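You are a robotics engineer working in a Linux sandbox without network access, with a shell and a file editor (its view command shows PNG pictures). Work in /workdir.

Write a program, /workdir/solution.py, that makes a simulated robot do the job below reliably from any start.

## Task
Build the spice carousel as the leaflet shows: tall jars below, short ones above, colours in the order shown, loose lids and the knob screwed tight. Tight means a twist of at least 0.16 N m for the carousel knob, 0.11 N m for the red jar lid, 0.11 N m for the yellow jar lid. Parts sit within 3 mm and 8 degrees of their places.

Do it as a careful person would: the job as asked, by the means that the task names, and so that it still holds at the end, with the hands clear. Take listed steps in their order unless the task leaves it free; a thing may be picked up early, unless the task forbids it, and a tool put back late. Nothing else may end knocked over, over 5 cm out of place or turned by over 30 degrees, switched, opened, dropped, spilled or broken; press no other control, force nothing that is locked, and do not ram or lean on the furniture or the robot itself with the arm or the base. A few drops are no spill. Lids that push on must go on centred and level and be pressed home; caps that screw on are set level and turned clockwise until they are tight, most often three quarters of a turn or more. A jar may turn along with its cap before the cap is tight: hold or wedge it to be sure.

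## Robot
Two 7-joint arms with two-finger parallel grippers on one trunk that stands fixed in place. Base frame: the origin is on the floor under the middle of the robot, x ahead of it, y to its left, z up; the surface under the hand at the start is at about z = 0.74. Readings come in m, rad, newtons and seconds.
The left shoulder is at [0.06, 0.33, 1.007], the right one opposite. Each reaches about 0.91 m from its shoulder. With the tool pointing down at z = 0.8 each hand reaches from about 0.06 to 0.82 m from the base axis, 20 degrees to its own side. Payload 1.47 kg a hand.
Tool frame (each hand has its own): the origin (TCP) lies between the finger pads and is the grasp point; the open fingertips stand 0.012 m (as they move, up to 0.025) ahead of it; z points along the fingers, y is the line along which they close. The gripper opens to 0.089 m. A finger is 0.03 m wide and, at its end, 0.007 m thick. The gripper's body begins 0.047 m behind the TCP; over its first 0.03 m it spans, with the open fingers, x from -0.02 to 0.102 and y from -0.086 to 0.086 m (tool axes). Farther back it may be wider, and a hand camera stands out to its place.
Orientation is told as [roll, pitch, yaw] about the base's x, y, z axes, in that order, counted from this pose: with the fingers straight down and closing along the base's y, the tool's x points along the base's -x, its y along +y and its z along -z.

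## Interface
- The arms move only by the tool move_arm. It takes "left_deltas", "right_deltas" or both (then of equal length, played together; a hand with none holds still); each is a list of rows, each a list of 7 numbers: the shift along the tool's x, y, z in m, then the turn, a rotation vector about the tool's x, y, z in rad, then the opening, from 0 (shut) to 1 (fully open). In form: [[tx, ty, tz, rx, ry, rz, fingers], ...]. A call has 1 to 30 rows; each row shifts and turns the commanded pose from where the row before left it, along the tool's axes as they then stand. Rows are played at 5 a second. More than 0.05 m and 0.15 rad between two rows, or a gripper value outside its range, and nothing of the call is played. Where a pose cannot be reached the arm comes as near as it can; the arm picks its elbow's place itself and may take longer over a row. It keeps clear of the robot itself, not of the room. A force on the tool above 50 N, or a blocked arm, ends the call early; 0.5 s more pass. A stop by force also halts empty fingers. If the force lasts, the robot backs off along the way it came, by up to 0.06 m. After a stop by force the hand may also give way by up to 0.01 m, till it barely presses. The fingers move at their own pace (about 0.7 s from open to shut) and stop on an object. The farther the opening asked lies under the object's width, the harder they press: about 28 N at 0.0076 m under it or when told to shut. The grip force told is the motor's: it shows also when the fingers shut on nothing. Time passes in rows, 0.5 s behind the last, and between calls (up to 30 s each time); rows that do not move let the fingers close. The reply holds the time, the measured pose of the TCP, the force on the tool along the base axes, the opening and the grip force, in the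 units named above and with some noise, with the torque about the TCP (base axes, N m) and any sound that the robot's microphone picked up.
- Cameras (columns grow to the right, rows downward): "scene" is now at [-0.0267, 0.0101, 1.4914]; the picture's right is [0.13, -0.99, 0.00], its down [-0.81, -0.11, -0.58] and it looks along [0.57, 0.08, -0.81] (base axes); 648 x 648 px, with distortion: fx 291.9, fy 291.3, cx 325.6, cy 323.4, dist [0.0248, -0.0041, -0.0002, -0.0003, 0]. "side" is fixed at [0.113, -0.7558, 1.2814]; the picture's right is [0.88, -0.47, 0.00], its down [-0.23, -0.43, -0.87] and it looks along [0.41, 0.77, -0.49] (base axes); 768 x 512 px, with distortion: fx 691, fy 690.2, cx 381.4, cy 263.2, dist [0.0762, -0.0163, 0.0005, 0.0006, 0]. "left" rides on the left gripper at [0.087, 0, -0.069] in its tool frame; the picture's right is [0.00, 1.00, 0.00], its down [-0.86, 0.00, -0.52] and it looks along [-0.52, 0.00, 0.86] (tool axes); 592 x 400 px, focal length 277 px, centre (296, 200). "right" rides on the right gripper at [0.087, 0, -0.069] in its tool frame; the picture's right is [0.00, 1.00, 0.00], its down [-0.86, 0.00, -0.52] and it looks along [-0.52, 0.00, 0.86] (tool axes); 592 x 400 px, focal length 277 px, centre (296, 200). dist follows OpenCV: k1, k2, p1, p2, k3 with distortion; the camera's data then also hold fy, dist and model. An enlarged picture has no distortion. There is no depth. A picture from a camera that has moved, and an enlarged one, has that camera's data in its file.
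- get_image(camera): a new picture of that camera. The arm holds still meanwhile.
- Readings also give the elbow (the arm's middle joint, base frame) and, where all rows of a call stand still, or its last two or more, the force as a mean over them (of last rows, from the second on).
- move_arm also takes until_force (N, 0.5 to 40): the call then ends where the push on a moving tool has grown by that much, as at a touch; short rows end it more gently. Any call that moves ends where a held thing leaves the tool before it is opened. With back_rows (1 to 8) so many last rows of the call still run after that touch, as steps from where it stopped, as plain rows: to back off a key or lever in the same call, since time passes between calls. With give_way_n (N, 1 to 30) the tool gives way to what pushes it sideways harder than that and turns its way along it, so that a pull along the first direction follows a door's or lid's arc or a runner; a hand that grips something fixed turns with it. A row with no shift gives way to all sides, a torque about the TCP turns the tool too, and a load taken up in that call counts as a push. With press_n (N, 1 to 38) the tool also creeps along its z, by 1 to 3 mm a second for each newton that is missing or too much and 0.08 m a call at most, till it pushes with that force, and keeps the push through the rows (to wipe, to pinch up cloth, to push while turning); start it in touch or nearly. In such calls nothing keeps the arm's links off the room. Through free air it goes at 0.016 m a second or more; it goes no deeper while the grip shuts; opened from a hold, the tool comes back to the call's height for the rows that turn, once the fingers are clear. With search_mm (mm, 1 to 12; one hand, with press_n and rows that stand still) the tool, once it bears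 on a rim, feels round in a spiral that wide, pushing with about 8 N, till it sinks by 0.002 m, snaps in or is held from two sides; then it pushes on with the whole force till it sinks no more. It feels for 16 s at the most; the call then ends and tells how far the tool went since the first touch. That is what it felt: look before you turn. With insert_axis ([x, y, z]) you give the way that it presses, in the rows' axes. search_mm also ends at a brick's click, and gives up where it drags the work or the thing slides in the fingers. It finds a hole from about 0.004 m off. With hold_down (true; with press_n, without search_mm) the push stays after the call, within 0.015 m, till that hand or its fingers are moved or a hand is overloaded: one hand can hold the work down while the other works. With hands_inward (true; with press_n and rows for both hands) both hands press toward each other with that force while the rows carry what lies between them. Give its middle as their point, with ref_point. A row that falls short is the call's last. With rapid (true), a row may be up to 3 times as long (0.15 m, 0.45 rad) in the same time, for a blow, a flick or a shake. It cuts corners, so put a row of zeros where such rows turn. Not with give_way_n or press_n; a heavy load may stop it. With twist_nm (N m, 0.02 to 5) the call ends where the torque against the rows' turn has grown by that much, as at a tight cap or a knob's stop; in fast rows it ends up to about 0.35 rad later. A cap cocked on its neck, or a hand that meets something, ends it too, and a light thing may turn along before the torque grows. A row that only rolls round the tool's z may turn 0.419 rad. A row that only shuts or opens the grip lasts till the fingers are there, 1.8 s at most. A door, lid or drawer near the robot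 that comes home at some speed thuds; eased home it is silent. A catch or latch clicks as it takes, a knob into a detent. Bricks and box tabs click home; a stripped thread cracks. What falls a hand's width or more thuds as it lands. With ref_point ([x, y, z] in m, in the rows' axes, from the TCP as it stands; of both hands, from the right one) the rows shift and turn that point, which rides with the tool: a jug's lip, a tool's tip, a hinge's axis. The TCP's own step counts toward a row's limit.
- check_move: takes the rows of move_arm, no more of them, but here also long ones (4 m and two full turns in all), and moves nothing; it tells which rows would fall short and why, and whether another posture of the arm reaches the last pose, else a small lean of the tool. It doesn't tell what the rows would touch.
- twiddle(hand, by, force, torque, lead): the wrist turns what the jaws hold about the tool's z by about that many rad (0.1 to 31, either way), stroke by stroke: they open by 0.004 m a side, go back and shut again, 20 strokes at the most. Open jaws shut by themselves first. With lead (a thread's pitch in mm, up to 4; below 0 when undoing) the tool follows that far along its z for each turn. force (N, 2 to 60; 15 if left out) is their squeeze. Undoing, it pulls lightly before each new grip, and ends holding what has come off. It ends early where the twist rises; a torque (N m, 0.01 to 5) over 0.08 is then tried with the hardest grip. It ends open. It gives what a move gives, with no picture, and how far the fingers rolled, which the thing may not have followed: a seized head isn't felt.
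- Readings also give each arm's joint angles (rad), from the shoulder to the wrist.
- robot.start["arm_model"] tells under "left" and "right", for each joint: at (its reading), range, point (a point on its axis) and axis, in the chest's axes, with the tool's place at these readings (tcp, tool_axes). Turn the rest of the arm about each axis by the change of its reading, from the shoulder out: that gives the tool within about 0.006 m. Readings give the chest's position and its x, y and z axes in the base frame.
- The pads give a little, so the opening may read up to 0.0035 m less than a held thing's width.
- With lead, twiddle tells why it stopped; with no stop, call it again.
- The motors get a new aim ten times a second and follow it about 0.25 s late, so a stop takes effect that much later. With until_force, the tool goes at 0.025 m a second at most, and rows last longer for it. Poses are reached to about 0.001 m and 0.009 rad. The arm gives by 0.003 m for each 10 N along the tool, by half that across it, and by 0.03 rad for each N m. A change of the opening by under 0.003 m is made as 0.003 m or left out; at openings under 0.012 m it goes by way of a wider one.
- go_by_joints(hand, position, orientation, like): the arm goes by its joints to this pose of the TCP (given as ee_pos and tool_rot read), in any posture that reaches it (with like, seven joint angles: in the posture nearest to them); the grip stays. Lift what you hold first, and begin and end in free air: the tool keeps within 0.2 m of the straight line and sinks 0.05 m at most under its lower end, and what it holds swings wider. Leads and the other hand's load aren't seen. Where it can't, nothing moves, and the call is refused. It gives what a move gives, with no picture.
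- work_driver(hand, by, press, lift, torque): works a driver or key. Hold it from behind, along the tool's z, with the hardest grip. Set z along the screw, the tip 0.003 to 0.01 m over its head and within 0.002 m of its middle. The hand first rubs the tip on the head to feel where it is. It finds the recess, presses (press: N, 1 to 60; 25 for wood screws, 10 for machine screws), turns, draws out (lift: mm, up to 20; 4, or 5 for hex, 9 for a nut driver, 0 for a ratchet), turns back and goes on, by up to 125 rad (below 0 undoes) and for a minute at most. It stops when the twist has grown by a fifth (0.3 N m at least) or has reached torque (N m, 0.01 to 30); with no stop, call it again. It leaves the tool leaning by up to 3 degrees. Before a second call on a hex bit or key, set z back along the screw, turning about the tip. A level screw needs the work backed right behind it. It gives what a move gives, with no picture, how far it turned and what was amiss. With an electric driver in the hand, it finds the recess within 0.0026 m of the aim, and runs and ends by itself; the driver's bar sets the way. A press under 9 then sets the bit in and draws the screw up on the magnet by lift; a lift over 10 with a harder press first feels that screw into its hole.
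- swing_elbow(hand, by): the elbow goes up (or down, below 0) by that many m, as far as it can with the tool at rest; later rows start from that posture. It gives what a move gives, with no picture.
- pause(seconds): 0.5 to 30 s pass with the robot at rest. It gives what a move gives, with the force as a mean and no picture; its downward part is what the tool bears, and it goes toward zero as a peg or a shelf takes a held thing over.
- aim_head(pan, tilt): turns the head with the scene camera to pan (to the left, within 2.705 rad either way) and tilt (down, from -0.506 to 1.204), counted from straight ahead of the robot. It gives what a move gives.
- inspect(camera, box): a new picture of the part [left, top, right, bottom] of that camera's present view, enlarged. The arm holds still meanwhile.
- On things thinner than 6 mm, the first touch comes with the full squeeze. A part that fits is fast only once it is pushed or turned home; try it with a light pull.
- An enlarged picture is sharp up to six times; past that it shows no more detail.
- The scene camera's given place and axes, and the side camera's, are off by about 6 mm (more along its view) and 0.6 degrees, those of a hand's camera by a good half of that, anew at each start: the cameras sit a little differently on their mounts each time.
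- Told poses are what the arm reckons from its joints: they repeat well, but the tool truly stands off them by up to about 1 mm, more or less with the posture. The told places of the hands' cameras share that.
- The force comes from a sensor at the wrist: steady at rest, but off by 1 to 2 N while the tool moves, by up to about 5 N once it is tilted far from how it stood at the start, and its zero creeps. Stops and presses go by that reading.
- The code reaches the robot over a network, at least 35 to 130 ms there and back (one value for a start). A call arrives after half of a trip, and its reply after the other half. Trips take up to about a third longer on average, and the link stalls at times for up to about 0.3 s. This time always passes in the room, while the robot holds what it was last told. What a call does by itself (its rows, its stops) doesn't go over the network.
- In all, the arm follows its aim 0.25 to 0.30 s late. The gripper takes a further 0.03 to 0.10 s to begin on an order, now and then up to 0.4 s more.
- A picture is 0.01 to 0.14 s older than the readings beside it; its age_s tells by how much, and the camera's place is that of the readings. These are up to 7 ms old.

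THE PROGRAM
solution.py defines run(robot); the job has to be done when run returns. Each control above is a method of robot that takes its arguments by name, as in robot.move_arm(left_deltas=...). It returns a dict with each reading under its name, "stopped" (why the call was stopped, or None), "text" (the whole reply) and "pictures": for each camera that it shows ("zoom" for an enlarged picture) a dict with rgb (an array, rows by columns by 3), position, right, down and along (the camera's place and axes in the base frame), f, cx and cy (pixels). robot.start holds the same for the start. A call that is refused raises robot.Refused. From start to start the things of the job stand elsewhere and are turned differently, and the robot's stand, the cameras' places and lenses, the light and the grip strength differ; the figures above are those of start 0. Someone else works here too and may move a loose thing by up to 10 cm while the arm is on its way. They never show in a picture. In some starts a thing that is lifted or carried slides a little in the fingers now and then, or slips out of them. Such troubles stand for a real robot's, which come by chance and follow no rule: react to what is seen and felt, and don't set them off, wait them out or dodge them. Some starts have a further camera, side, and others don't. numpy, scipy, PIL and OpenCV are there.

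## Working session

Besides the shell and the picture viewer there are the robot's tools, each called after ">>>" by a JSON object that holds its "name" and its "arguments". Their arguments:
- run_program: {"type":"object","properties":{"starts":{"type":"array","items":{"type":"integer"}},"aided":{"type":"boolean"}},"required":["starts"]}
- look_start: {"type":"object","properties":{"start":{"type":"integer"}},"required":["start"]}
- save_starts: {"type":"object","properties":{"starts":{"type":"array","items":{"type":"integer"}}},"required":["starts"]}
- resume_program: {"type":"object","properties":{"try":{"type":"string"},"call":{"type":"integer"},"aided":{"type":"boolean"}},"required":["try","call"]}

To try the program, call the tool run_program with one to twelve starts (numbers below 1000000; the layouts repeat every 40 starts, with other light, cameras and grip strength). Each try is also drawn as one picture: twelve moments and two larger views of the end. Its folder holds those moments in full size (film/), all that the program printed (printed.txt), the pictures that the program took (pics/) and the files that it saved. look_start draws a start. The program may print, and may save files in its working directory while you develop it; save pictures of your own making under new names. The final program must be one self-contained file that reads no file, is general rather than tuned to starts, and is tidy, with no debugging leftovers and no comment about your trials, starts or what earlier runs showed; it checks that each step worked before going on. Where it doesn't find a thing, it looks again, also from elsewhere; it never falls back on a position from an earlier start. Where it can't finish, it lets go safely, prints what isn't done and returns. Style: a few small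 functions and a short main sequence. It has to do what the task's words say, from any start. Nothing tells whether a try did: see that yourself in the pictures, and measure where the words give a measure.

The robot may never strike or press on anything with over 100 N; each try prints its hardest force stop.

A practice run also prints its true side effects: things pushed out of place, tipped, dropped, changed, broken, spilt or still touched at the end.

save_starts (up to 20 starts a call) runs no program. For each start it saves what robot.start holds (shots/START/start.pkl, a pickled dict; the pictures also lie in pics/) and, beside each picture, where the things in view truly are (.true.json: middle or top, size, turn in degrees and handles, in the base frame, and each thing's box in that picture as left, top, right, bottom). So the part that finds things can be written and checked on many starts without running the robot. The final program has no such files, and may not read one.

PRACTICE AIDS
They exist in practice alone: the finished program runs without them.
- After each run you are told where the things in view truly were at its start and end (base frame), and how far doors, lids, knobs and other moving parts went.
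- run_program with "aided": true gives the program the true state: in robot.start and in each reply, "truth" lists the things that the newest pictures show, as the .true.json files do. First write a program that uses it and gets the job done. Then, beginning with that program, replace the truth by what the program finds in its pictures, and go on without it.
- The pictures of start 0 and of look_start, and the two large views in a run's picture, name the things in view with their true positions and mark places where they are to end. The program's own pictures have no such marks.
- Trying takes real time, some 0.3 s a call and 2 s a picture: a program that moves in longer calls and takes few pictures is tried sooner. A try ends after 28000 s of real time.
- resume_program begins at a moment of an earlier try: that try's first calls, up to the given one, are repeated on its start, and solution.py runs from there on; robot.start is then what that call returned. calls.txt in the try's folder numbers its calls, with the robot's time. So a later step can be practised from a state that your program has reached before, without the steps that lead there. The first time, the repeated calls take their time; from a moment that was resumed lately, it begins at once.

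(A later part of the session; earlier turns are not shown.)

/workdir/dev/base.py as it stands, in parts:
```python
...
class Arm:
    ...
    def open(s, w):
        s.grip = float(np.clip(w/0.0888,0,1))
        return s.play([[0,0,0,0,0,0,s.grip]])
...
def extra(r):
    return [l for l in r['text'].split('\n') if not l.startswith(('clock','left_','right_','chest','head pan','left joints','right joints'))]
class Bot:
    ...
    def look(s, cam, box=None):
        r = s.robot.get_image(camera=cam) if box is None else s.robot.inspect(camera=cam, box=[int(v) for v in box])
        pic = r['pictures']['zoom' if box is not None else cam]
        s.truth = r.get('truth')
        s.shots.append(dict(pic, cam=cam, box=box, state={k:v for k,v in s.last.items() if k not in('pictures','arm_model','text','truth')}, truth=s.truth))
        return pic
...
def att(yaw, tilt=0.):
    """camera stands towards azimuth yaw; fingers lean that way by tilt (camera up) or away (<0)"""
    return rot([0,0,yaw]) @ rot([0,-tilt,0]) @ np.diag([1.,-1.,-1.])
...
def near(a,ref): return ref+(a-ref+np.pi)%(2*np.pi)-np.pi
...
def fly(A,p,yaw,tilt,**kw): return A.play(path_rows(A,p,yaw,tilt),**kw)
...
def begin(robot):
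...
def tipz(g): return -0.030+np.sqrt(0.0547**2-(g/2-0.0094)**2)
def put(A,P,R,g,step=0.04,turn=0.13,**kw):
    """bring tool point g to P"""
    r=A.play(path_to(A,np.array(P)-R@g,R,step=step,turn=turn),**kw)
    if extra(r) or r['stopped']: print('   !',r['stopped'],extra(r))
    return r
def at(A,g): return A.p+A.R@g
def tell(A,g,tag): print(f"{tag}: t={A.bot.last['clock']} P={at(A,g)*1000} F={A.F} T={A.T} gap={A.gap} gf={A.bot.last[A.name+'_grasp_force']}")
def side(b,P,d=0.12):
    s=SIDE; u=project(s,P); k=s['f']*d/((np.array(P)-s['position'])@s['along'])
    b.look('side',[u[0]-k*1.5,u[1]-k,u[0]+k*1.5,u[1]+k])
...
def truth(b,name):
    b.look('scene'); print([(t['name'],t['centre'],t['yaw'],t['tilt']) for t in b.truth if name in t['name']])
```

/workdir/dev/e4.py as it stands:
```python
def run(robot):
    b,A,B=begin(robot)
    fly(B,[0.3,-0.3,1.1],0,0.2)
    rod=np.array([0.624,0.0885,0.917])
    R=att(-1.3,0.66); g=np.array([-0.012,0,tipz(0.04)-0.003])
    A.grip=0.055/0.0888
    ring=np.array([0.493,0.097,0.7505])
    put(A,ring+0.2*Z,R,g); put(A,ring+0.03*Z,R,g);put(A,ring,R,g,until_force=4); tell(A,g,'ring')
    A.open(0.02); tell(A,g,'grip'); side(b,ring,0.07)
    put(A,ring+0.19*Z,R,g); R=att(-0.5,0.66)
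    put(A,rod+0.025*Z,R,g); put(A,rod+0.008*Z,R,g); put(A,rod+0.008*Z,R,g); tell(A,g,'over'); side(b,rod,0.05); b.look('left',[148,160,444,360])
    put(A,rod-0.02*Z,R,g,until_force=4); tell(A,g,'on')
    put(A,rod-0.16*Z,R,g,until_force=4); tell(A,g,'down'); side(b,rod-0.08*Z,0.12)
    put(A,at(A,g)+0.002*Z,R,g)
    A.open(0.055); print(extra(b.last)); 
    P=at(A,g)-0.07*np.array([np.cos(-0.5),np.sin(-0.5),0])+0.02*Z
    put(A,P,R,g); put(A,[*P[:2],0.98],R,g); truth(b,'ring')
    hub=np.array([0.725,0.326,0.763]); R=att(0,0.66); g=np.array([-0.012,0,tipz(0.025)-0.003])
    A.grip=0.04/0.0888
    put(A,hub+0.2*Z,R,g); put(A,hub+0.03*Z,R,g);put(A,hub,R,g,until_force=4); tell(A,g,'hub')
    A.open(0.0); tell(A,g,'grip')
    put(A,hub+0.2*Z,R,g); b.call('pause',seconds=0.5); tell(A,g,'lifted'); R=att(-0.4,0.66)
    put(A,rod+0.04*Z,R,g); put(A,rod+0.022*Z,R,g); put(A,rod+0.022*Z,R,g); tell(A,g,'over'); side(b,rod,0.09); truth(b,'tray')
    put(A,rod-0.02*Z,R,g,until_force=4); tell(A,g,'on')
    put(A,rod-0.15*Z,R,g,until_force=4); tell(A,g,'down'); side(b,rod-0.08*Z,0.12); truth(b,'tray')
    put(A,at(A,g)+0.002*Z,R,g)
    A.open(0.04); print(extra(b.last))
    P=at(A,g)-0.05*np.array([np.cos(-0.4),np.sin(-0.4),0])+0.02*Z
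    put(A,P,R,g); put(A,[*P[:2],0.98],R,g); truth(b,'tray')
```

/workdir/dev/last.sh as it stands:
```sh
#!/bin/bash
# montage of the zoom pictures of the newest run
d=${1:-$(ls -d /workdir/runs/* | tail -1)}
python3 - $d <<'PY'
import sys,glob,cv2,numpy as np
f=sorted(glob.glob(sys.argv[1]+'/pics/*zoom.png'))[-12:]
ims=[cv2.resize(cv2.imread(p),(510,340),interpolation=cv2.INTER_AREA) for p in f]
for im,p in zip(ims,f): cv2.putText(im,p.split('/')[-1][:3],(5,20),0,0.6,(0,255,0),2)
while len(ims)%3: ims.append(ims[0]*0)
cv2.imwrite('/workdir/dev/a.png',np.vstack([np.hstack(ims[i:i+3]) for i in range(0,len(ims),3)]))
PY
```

View /workdir/dev/a.png

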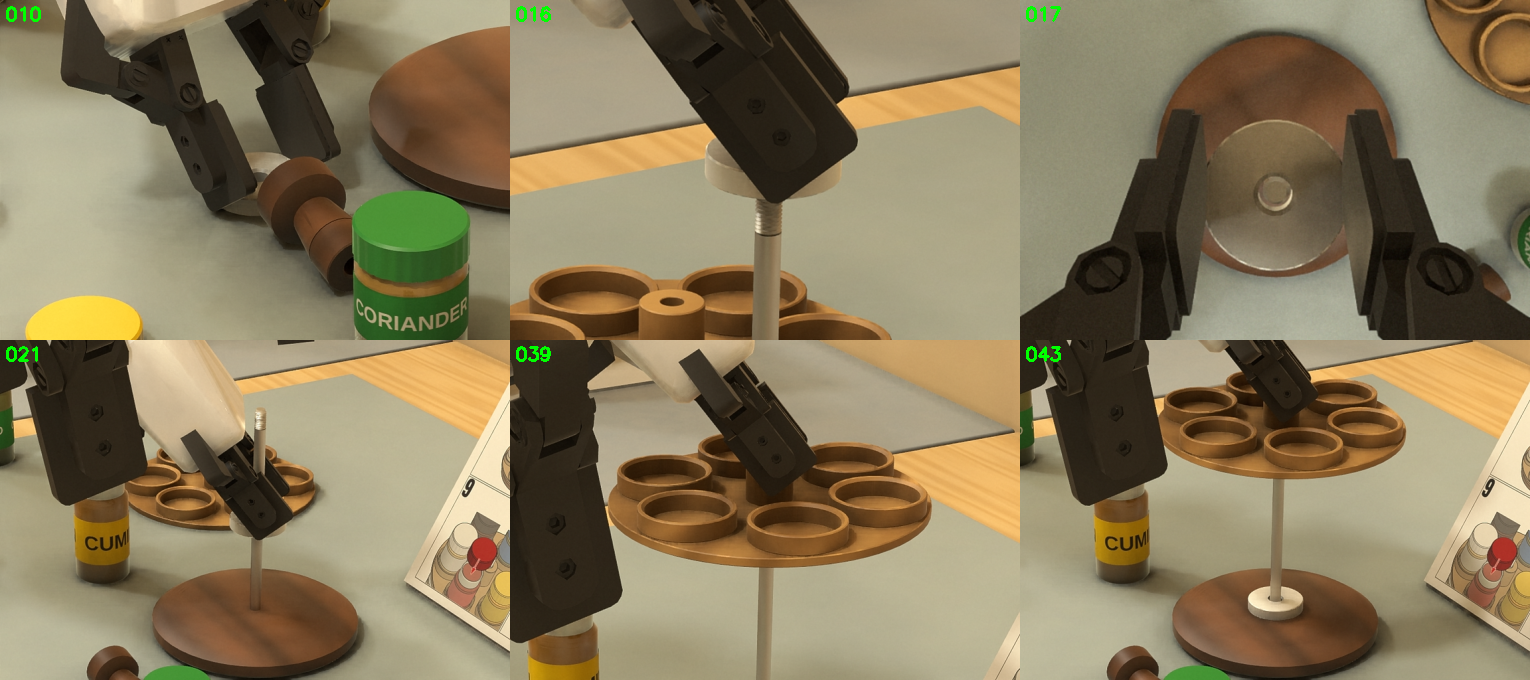

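```bash
cd /workdir
python3 - <<'EOF'
s=open('/workdir/dev/e4.py').read()
s=s.replace("fly(B,[0.3,-0.3,1.1],0,0.2)","fly(B,[0.3,-0.6,1.1],-0.6,0.2)")
s=s.replace("""    put(A,rod-0.16*Z,R,g,until_force=4); tell(A,g,'down');""","""    for d in np.arange(0.06,0.152,0.006):
        put(A,rod-d*Z,R,g); tell(A,g,'down')
        if np.linalg.norm(A.F)>8: break
    pass;""")
s=s.replace("""    put(A,rod-0.02*Z,R,g,until_force=4); tell(A,g,'on')
    put(A,rod-0.15*Z,R,g,until_force=4); tell(A,g,'down');""","""    for d in np.r_[np.arange(-0.012,0.03,0.006),np.arange(0.03,0.13,0.012)]:
        put(A,rod-d*Z,R,g); tell(A,g,'down')
        if np.linalg.norm(A.F)>12: break
    pass;""")
open('/workdir/dev/e4.py','w').write(s)
s=open('/workdir/dev/base.py').read()
s=s.replace("""if extra(r) or r['stopped']: print('   !',r['stopped'],extra(r))""","""if extra(r): print('   !',[e[:110] for e in extra(r)])""")
s=s.replace("P={at(A,g)*1000}","P={(at(A,g)*1000).round(1)}")
open('/workdir/dev/base.py','w').write(s)
EOF
cat dev/base.py dev/e4.py > solution.py
```

```text
(no output)
```

>>> {"name": "run_program", "arguments": {"starts": [0], "aided": true}}

```text
start 0: the program ran to its end; ended at 66 s after 57 calls; force stops 0; side effects: none; picture: runs/012_start0/film.png
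truly, at the start (base frame, m): carousel foot middle [0.624, 0.089, 0.831], turned -89.0 degrees; glide ring middle [0.493, 0.097, 0.75], turned -4.0 degrees; spacer sleeve middle [0.489, -0.17, 0.781], turned -43.0 degrees; carousel tray middle [0.725, 0.326, 0.761], turned 62.0 degrees; paprika jar middle [0.449, 0.333, 0.787], turned 84.0 degrees; cumin jar middle [0.566, 0.226, 0.787], turned -80.0 degrees; oregano jar middle [0.576, 0.486, 0.788], turned -152.0 degrees; salt jar middle [0.429, 0.483, 0.788], turned -24.0 degrees; pepper jar middle [0.374, 0.3, 0.788], turned -123.0 degrees; garlic jar middle [0.362, 0.399, 0.788], turned -132.0 degrees; carousel tray middle [0.637, -0.126, 0.761], turned -89.0 degrees; chili jar middle [0.579, -0.289, 0.772], turned -140.0 degrees; turmeric jar middle [0.387, -0.243, 0.773], turned -52.0 degrees; coriander jar middle [0.495, -0.033, 0.773], turned -116.0 degrees; thyme jar middle [0.488, -0.268, 0.773], turned -148.0 degrees; cloves jar middle [0.417, -0.154, 0.773], turned 133.0 degrees
truly, at the end (base frame, m): carousel foot middle [0.619, 0.082, 0.831], turned -95.0 degrees; glide ring middle [0.619, 0.082, 0.768], turned 32.0 degrees; spacer sleeve middle [0.489, -0.17, 0.781], turned -43.0 degrees; carousel tray middle [0.7, 0.092, 0.802], turned 55.0 degrees; paprika jar middle [0.449, 0.333, 0.787], turned 84.0 degrees; cumin jar middle [0.566, 0.226, 0.787], turned -80.0 degrees; oregano jar middle [0.576, 0.486, 0.788], turned -152.0 degrees; salt jar middle [0.429, 0.483, 0.788], turned -24.0 degrees; pepper jar middle [0.374, 0.3, 0.788], turned -123.0 degrees; garlic jar middle [0.362, 0.399, 0.788], turned -132.0 degrees; carousel tray middle [0.637, -0.126, 0.761], turned -89.0 degrees; chili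 jar middle [0.579, -0.289, 0.772], turned -140.0 degrees; turmeric jar middle [0.387, -0.243, 0.773], turned -52.0 degrees; coriander jar middle [0.495, -0.033, 0.773], turned -116.0 degrees; thyme jar middle [0.488, -0.268, 0.773], turned -148.0 degrees; cloves jar middle [0.417, -0.154, 0.773], turned 133.0 degrees
96.5] F=[ 0.6 -0.2 -0.1] T=[ 0.07  0.08 -0.02] gap=0.0372 gf=28.0
down: t=27.8 P=[623.9  87.8 858.9] F=[ 0.4 -0.4 -0.3] T=[ 0.05  0.03 -0.03] gap=0.0372 gf=28.3
down: t=28.5 P=[624.3  88.6 850.1] F=[ 0.2 -0.5 -0.2] T=[ 0.07  0.07 -0.02] gap=0.0372 gf=28.4
down: t=29.3 P=[624.5  88.7 845.5] F=[ 0.5 -0.6 -0.2] T=[ 0.09  0.05 -0.01] gap=0.0372 gf=27.5
down: t=30.1 P=[623.5  89.1 837.9] F=[ 0.3 -0.2 -0.4] T=[ 0.04  0.02 -0.02] gap=0.0372 gf=28.1
down: t=30.9 P=[624.1  87.8 833.4] F=[ 0.1  0.3 -0.2] T=[ 0.04  0.09 -0.06] gap=0.0372 gf=28.1
down: t=31.7 P=[624.2  87.5 826.5] F=[ 0.6 -0.7  0.1] T=[0.12 0.09 0.  ] gap=0.0372 gf=28.1
down: t=32.5 P=[624.1  88.8 821.6] F=[ 0.3 -0.5  0.1] T=[ 0.05  0.09 -0.03] gap=0.0372 gf=27.5
down: t=33.2 P=[623.7  88.9 814.9] F=[ 0.1 -0.5 -0.1] T=[ 0.02  0.03 -0.04] gap=0.0372 gf=27.5
down: t=34.0 P=[624.3  88.5 808.9] F=[ 0.3 -0.4  0.1] T=[ 0.03  0.12 -0.06] gap=0.0372 gf=27.5
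down: t=34.8 P=[624.2  88.9 802.8] F=[ 0.6 -0.8 -0.1] T=[0.11 0.09 0.  ] gap=0.0372 gf=27.9
down: t=35.7 P=[623.9  88.4 797.3] F=[ 0.7 -0.4  0. ] T=[ 0.08  0.09 -0.04] gap=0.0372 gf=27.5
down: t=36.6 P=[624.1  88.2 791.6] F=[ 0.2 -0.9  0.5] T=[0.13 0.06 0.02] gap=0.0372 gf=27.5
down: t=37.4 P=[623.9  88.9 784.4] F=[ 0.6 -0.3  0.1] T=[ 0.08  0.1  -0.02] gap=0.0372 gf=27.6
down: t=38.2 P=[623.9  88.  778.7] F=[-0.5  0.1  0.3] T=[ 0.07  0.11 -0.04] gap=0.0372 gf=28.1
down: t=38.9 P=[624.3  87.8 776.1] F=[-3.3  0.6  6.5] T=[0.51 0.23 0.  ] gap=0.0372 gf=27.9
down: t=39.7 P=[624.4  87.9 775.8] F=[-6.7  1.6 18.3] T=[ 0.28  0.38 -0.1 ] gap=0.0372 gf=27.9
[]
[('glide ring', [0.619, 0.082, 0.768], 32.0, 0)]
hub: t=51.9 P=[725.4 327.5 764.3] F=[0.4 0.  0.3] T=[ 0.03  0.11 -0.03] gap=0.04 gf=0.1
grip: t=53.1 P=[725.5 326.6 764.3] F=[-0.2 -1.1  0.7] T=[0.14 0.08 0.  ] gap=0.0232 gf=27.9
lifted: t=55.9 P=[725.4 326.1 962.3] F=[ 0.2 -0.3 -1.2] T=[0.06 0.04 0.  ] gap=0.0232 gf=27.6
over: t=59.7 P=[624.8  89.  938.8] F=[ 0.5 -0.3 -0.7] T=[ 0.08  0.1  -0.03] gap=0.0232 gf=28.2
[('carousel tray', [0.625, 0.089, 0.936], 43.0, 0), ('carousel tray', [0.637, -0.126, 0.761], -89.0, 0)]
down: t=60.6 P=[624.3  88.7 935.1] F=[-0.9  1.5  6.5] T=[ 0.06  0.14 -0.04] gap=0.0232 gf=27.3
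down: t=61.5 P=[628.   87.4 932.3] F=[ 3.7  0.1 14.4] T=[0.   0.01 0.01] gap=0.0232 gf=27.6
[('carousel tray', [0.628, 0.088, 0.931], 45.0, 12), ('carousel tray', [0.637, -0.126, 0.761], -89.0, 0)]
[]
[('carousel tray', [0.7, 0.092, 0.802], 55.0, 32), ('carousel tray', [0.637, -0.126, 0.761], -89.0, 0)]
```

```bash
cd /workdir; d=$(ls -d runs/* | tail -1); head -22 $d/printed.txt; tail -1 $d/calls.txt; dev/last.sh
```

```text
ring: t=18.4 P=[492.5  96.3 750.3] F=[ 0.5 -0.2  0.3] T=[ 0.06  0.04 -0.05] gap=0.0549 gf=0.1
grip: t=19.6 P=[492.8  96.3 750.9] F=[ 0.6 -0.4  0.8] T=[ 0.09  0.01 -0.04] gap=0.0372 gf=27.7
over: t=25.1 P=[624.7  88.3 925. ] F=[ 0.6 -0.6 -0.2] T=[ 0.1   0.06 -0.01] gap=0.0372 gf=28.6
on: t=27.0 P=[623.4  88.6 896.5] F=[ 0.6 -0.2 -0.1] T=[ 0.07  0.08 -0.02] gap=0.0372 gf=28.0
down: t=27.8 P=[623.9  87.8 858.9] F=[ 0.4 -0.4 -0.3] T=[ 0.05  0.03 -0.03] gap=0.0372 gf=28.3
down: t=28.5 P=[624.3  88.6 850.1] F=[ 0.2 -0.5 -0.2] T=[ 0.07  0.07 -0.02] gap=0.0372 gf=28.4
down: t=29.3 P=[624.5  88.7 845.5] F=[ 0.5 -0.6 -0.2] T=[ 0.09  0.05 -0.01] gap=0.0372 gf=27.5
down: t=30.1 P=[623.5  89.1 837.9] F=[ 0.3 -0.2 -0.4] T=[ 0.04  0.02 -0.02] gap=0.0372 gf=28.1
down: t=30.9 P=[624.1  87.8 833.4] F=[ 0.1  0.3 -0.2] T=[ 0.04  0.09 -0.06] gap=0.0372 gf=28.1
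down: t=31.7 P=[624.2  87.5 826.5] F=[ 0.6 -0.7  0.1] T=[0.12 0.09 0.  ] gap=0.0372 gf=28.1
down: t=32.5 P=[624.1  88.8 821.6] F=[ 0.3 -0.5  0.1] T=[ 0.05  0.09 -0.03] gap=0.0372 gf=27.5
down: t=33.2 P=[623.7  88.9 814.9] F=[ 0.1 -0.5 -0.1] T=[ 0.02  0.03 -0.04] gap=0.0372 gf=27.5
down: t=34.0 P=[624.3  88.5 808.9] F=[ 0.3 -0.4  0.1] T=[ 0.03  0.12 -0.06] gap=0.0372 gf=27.5
down: t=34.8 P=[624.2  88.9 802.8] F=[ 0.6 -0.8 -0.1] T=[0.11 0.09 0.  ] gap=0.0372 gf=27.9
down: t=35.7 P=[623.9  88.4 797.3] F=[ 0.7 -0.4  0. ] T=[ 0.08  0.09 -0.04] gap=0.0372 gf=27.5
down: t=36.6 P=[624.1  88.2 791.6] F=[ 0.2 -0.9  0.5] T=[0.13 0.06 0.02] gap=0.0372 gf=27.5
down: t=37.4 P=[623.9  88.9 784.4] F=[ 0.6 -0.3  0.1] T=[ 0.08  0.1  -0.02] gap=0.0372 gf=27.6
down: t=38.2 P=[623.9  88.  778.7] F=[-0.5  0.1  0.3] T=[ 0.07  0.11 -0.04] gap=0.0372 gf=28.1
down: t=38.9 P=[624.3  87.8 776.1] F=[-3.3  0.6  6.5] T=[0.51 0.23 0.  ] gap=0.0372 gf=27.9
down: t=39.7 P=[624.4  87.9 775.8] F=[-6.7  1.6 18.3] T=[ 0.28  0.38 -0.1 ] gap=0.0372 gf=27.9
[]
[('glide ring', [0.619, 0.082, 0.768], 32.0, 0)]
57 66.0 s get_image
```

```bash
cd /workdir
cat > dev/e4.py <<'EOF'
def run(robot):
    b,A,B=begin(robot)
    fly(B,[0.3,-0.6,1.1],-0.6,0.2)
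    rod=np.array([0.624,0.0885,0.917])
    R=att(-1.3,0.66); g=np.array([-0.012,0,tipz(0.04)-0.003])
    A.grip=0.055/0.0888
    ring=np.array([0.493,0.097,0.7505])
    put(A,ring+0.2*Z,R,g); put(A,ring+0.03*Z,R,g);put(A,ring,R,g,until_force=4)
    A.open(0.02)
    put(A,ring+0.19*Z,R,g); R=att(-0.5,0.66)
    put(A,rod+0.025*Z,R,g); put(A,rod+0.008*Z,R,g); put(A,rod+0.008*Z,R,g)
    put(A,rod-0.02*Z,R,g,until_force=6); tell(A,g,'on')
    put(A,rod-0.131*Z,R,g,until_force=8); tell(A,g,'down')
    A.open(0.055); print(extra(b.last)); 
    P=at(A,g)+0.16*Z
    put(A,P,R,g); put(A,[*P[:2],0.98],R,g); truth(b,'ring')
    hub=np.array([0.725,0.326,0.764]); R=att(0,0.66); g=np.array([-0.012,0,tipz(0.025)-0.003])
    A.grip=0.04/0.0888
    put(A,hub+0.2*Z,R,g); put(A,hub+0.03*Z,R,g);put(A,hub,R,g,until_force=4); tell(A,g,'hub')
    A.open(0.0); tell(A,g,'grip')
    put(A,hub+0.2*Z,R,g); R=att(-0.4,0.66)
    put(A,rod+0.04*Z,R,g); put(A,rod+0.022*Z,R,g); put(A,rod+0.022*Z,R,g); tell(A,g,'over')
    put(A,rod-0.02*Z,R,g,until_force=8); tell(A,g,'on')
    put(A,rod-0.127*Z,R,g,until_force=8); tell(A,g,'down'); truth(b,'tray')
    A.open(0.04); print(extra(b.last))
    P=at(A,g)+0.16*Z
    put(A,P,R,g); truth(b,'tray')
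    t=[t for t in b.truth if 'tray' in t['name']][0]; c=np.array(t['centre']); a0=np.radians(t['yaw']+30)
    pockets=sorted([near(a0+k*np.pi/3,np.pi) for k in range(6)]); print(np.degrees(pockets))
    for name,k in (('garlic',1),('oregano',4),('paprika',2),('cumin',3)):
        J=np.array([t for t in b.truth if name in t['name']][0]['centre']); J[2]=0.746+0.066
        g=np.array([0.005,0,tipz(0.042)-0.010]); A.grip=0.06/0.0888
        R=att(0,0.2)
        put(A,[*J[:2],0.98],R,g); put(A,J+0.04*Z,R,g); put(A,J,R,g); A.open(0.02); tell(A,g,name)
        put(A,[*J[:2],1.0],R,g)
        a=pockets[k]; P=np.array([c[0]+0.058*np.cos(a),c[1]+0.058*np.sin(a),J[2]+0.031]); R=att(a+np.pi,0.2)
        put(A,[*P[:2],1.0],R,g); put(A,P+0.014*Z,R,g); put(A,P+0.014*Z,R,g); tell(A,g,'over')
        put(A,P-0.003*Z,R,g,until_force=5); tell(A,g,'in')
        A.open(0.048); side(b,P,0.1); put(A,[*P[:2],0.98],R,g); truth(b,name); print([(t['centre'],t['yaw'],t['tilt']) for t in b.truth if 'tray' in t['name']][0])
EOF
cat dev/base.py dev/e4.py > solution.py
```

```text
(no output)
```

>>> {"name": "run_program", "arguments": {"starts": [0], "aided": true}}

```text
start 0: the program ran to its end; ended at 130 s after 83 calls; force stops 0; side effects: none; picture: runs/013_start0/film.png
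truly, at the start (base frame, m): carousel foot middle [0.624, 0.089, 0.831], turned -89.0 degrees; glide ring middle [0.493, 0.097, 0.75], turned -4.0 degrees; spacer sleeve middle [0.489, -0.17, 0.781], turned -43.0 degrees; carousel tray middle [0.725, 0.326, 0.761], turned 62.0 degrees; paprika jar middle [0.449, 0.333, 0.787], turned 84.0 degrees; cumin jar middle [0.566, 0.226, 0.787], turned -80.0 degrees; oregano jar middle [0.576, 0.486, 0.788], turned -152.0 degrees; salt jar middle [0.429, 0.483, 0.788], turned -24.0 degrees; pepper jar middle [0.374, 0.3, 0.788], turned -123.0 degrees; garlic jar middle [0.362, 0.399, 0.788], turned -132.0 degrees; carousel tray middle [0.637, -0.126, 0.761], turned -89.0 degrees; chili jar middle [0.579, -0.289, 0.772], turned -140.0 degrees; turmeric jar middle [0.387, -0.243, 0.773], turned -52.0 degrees; coriander jar middle [0.495, -0.033, 0.773], turned -116.0 degrees; thyme jar middle [0.488, -0.268, 0.773], turned -148.0 degrees; cloves jar middle [0.417, -0.154, 0.773], turned 133.0 degrees
truly, at the end (base frame, m): carousel foot middle [0.624, 0.089, 0.831], turned -89.0 degrees; glide ring middle [0.624, 0.088, 0.768], turned 36.0 degrees; spacer sleeve middle [0.489, -0.17, 0.781], turned -43.0 degrees; carousel tray middle [0.624, 0.089, 0.788], turned 44.0 degrees; paprika jar middle [0.582, 0.131, 0.816], turned 37.0 degrees; cumin jar middle [0.566, 0.075, 0.816], turned -66.0 degrees; oregano jar middle [0.607, 0.035, 0.82], turned -78.0 degrees; salt jar middle [0.429, 0.483, 0.788], turned -24.0 degrees; pepper jar middle [0.374, 0.3, 0.788], turned -123.0 degrees; garlic jar middle [0.638, 0.145, 0.82], turned 123.0 degrees; carousel tray middle [0.637, -0.126, 0.761], turned -89.0 degrees; chili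 jar middle [0.579, -0.289, 0.772], turned -140.0 degrees; turmeric jar middle [0.387, -0.243, 0.773], turned -52.0 degrees; coriander jar middle [0.495, -0.033, 0.773], turned -116.0 degrees; thyme jar middle [0.488, -0.268, 0.773], turned -148.0 degrees; cloves jar middle [0.417, -0.154, 0.773], turned 133.0 degrees
] F=[ 0.3 -0.4  0. ] T=[0.08 0.07 0.01] gap=0.04 gf=0.0
grip: t=43.3 P=[725.6 326.1 763.9] F=[ 0.3 -0.2  0.5] T=[-0.02  0.19 -0.07] gap=0.0232 gf=27.9
over: t=48.8 P=[623.8  88.  939. ] F=[ 0.3  0.  -1. ] T=[ 0.04  0.06 -0.05] gap=0.0232 gf=27.5
   ! ['stopped in row 1 (left hand): the force on the tool changed by as much as was asked; the commanded pose now li']
on: t=50.2 P=[624.1  87.8 932.3] F=[ 0.7 -0.3 -1. ] T=[ 0.07  0.09 -0.04] gap=0.0232 gf=27.6
down: t=56.5 P=[623.4  88.7 791.1] F=[ 1.  -3.  -0.1] T=[-0.01  0.   -0.02] gap=0.0232 gf=28.1
[('carousel tray', [0.624, 0.089, 0.788], 44.0, 2), ('carousel tray', [0.637, -0.126, 0.761], -89.0, 0)]
[]
[('carousel tray', [0.624, 0.089, 0.787], 44.0, 0), ('carousel tray', [0.637, -0.126, 0.761], -89.0, 0)]
[ 14.  74. 134. 194. 254. 314.]
garlic: t=66.2 P=[361.5 399.2 812.2] F=[ 0.3 -0.5  0.4] T=[0.07 0.06 0.  ] gap=0.0423 gf=27.7
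over: t=74.5 P=[639.1 145.5 857.6] F=[ 0.4 -0.6 -0.9] T=[ 0.09  0.05 -0.02] gap=0.0423 gf=28.0
in: t=75.7 P=[641.1 144.3 842. ] F=[-0.5  0.   2.9] T=[-0.07  0.1  -0.03] gap=0.0423 gf=27.5
[('garlic jar', [0.641, 0.145, 0.817], 122.0, 2)]
([0.624, 0.089, 0.788], 43.0, 2)
oregano: t=86.0 P=[575.5 486.  811.7] F=[ 0.1 -1.2  0.4] T=[0.02 0.09 0.  ] gap=0.0423 gf=27.5
over: t=92.7 P=[607.5  32.2 856.1] F=[ 0.2 -0.1 -0.7] T=[-0.02  0.05  0.  ] gap=0.0423 gf=27.9
   ! ['stopped in row 1 (left hand): the force on the tool changed by as much as was asked; the commanded pose now li']
in: t=94.4 P=[607.6  33.3 842.3] F=[ 0.2 -1.   1.3] T=[0.03 0.12 0.02] gap=0.0423 gf=27.5
[('oregano jar', [0.609, 0.035, 0.819], -78.0, 0)]
([0.624, 0.089, 0.787], 45.0, 0)
paprika: t=103.4 P=[449.9 333.2 812.7] F=[ 0.2 -0.5  0.9] T=[0.02 0.08 0.  ] gap=0.0417 gf=27.8
over: t=109.3 P=[584.1 130.7 857.7] F=[ 0.4 -0.2 -0.7] T=[ 0.05  0.07 -0.01] gap=0.0417 gf=27.2
   ! ['stopped in row 1 (left hand): the force on the tool changed by as much as was asked; the commanded pose now li']
in: t=110.9 P=[583.6 130.4 843. ] F=[ 0.7 -0.5  1.3] T=[ 0.04 -0.01  0.01] gap=0.0417 gf=27.4
[('paprika jar', [0.583, 0.131, 0.817], 37.0, 1)]
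([0.624, 0.088, 0.787], 44.0, 1)
cumin: t=119.1 P=[566.5 225.9 811.9] F=[ 0.2 -0.4  0.4] T=[ 0.02  0.05 -0.01] gap=0.0412 gf=27.6
over: t=125.9 P=[568.6  75.6 857.8] F=[ 0.4 -0.2 -0.9] T=[0.04 0.09 0.  ] gap=0.0412 gf=27.9
in: t=127.2 P=[567.8  74.6 841.9] F=[-0.4 -0.3  2.8] T=[0.08 0.03 0.02] gap=0.0412 gf=28.2
[('cumin jar', [0.566, 0.075, 0.816], -66.0, 2)]
([0.624, 0.089, 0.788], 44.0, 2)
```

```bash
cd /workdir; d=$(ls -d runs/* | tail -1); head -16 $d/printed.txt; tail -1 $d/calls.txt; dev/last.sh
```

```text
on: t=26.6 P=[623.6  88.2 896.6] F=[ 0.4 -0.2 -0.3] T=[ 0.04  0.03 -0.03] gap=0.0372 gf=27.2
down: t=31.6 P=[624.2  88.5 785.9] F=[ 0.6 -0.6 -0.1] T=[ 0.1   0.08 -0.01] gap=0.0372 gf=27.2
[]
[('glide ring', [0.624, 0.088, 0.768], 36.0, 0)]
hub: t=42.2 P=[725.4 326.  763.7] F=[ 0.3 -0.4  0. ] T=[0.08 0.07 0.01] gap=0.04 gf=0.0
grip: t=43.3 P=[725.6 326.1 763.9] F=[ 0.3 -0.2  0.5] T=[-0.02  0.19 -0.07] gap=0.0232 gf=27.9
over: t=48.8 P=[623.8  88.  939. ] F=[ 0.3  0.  -1. ] T=[ 0.04  0.06 -0.05] gap=0.0232 gf=27.5
   ! ['stopped in row 1 (left hand): the force on the tool changed by as much as was asked; the commanded pose now li']
on: t=50.2 P=[624.1  87.8 932.3] F=[ 0.7 -0.3 -1. ] T=[ 0.07  0.09 -0.04] gap=0.0232 gf=27.6
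down: t=56.5 P=[623.4  88.7 791.1] F=[ 1.  -3.  -0.1] T=[-0.01  0.   -0.02] gap=0.0232 gf=28.1
[('carousel tray', [0.624, 0.089, 0.788], 44.0, 2), ('carousel tray', [0.637, -0.126, 0.761], -89.0, 0)]
[]
[('carousel tray', [0.624, 0.089, 0.787], 44.0, 0), ('carousel tray', [0.637, -0.126, 0.761], -89.0, 0)]
[ 14.  74. 134. 194. 254. 314.]
garlic: t=66.2 P=[361.5 399.2 812.2] F=[ 0.3 -0.5  0.4] T=[0.07 0.06 0.  ] gap=0.0423 gf=27.7
over: t=74.5 P=[639.1 145.5 857.6] F=[ 0.4 -0.6 -0.9] T=[ 0.09  0.05 -0.02] gap=0.0423 gf=28.0
83 129.7 s get_image
```

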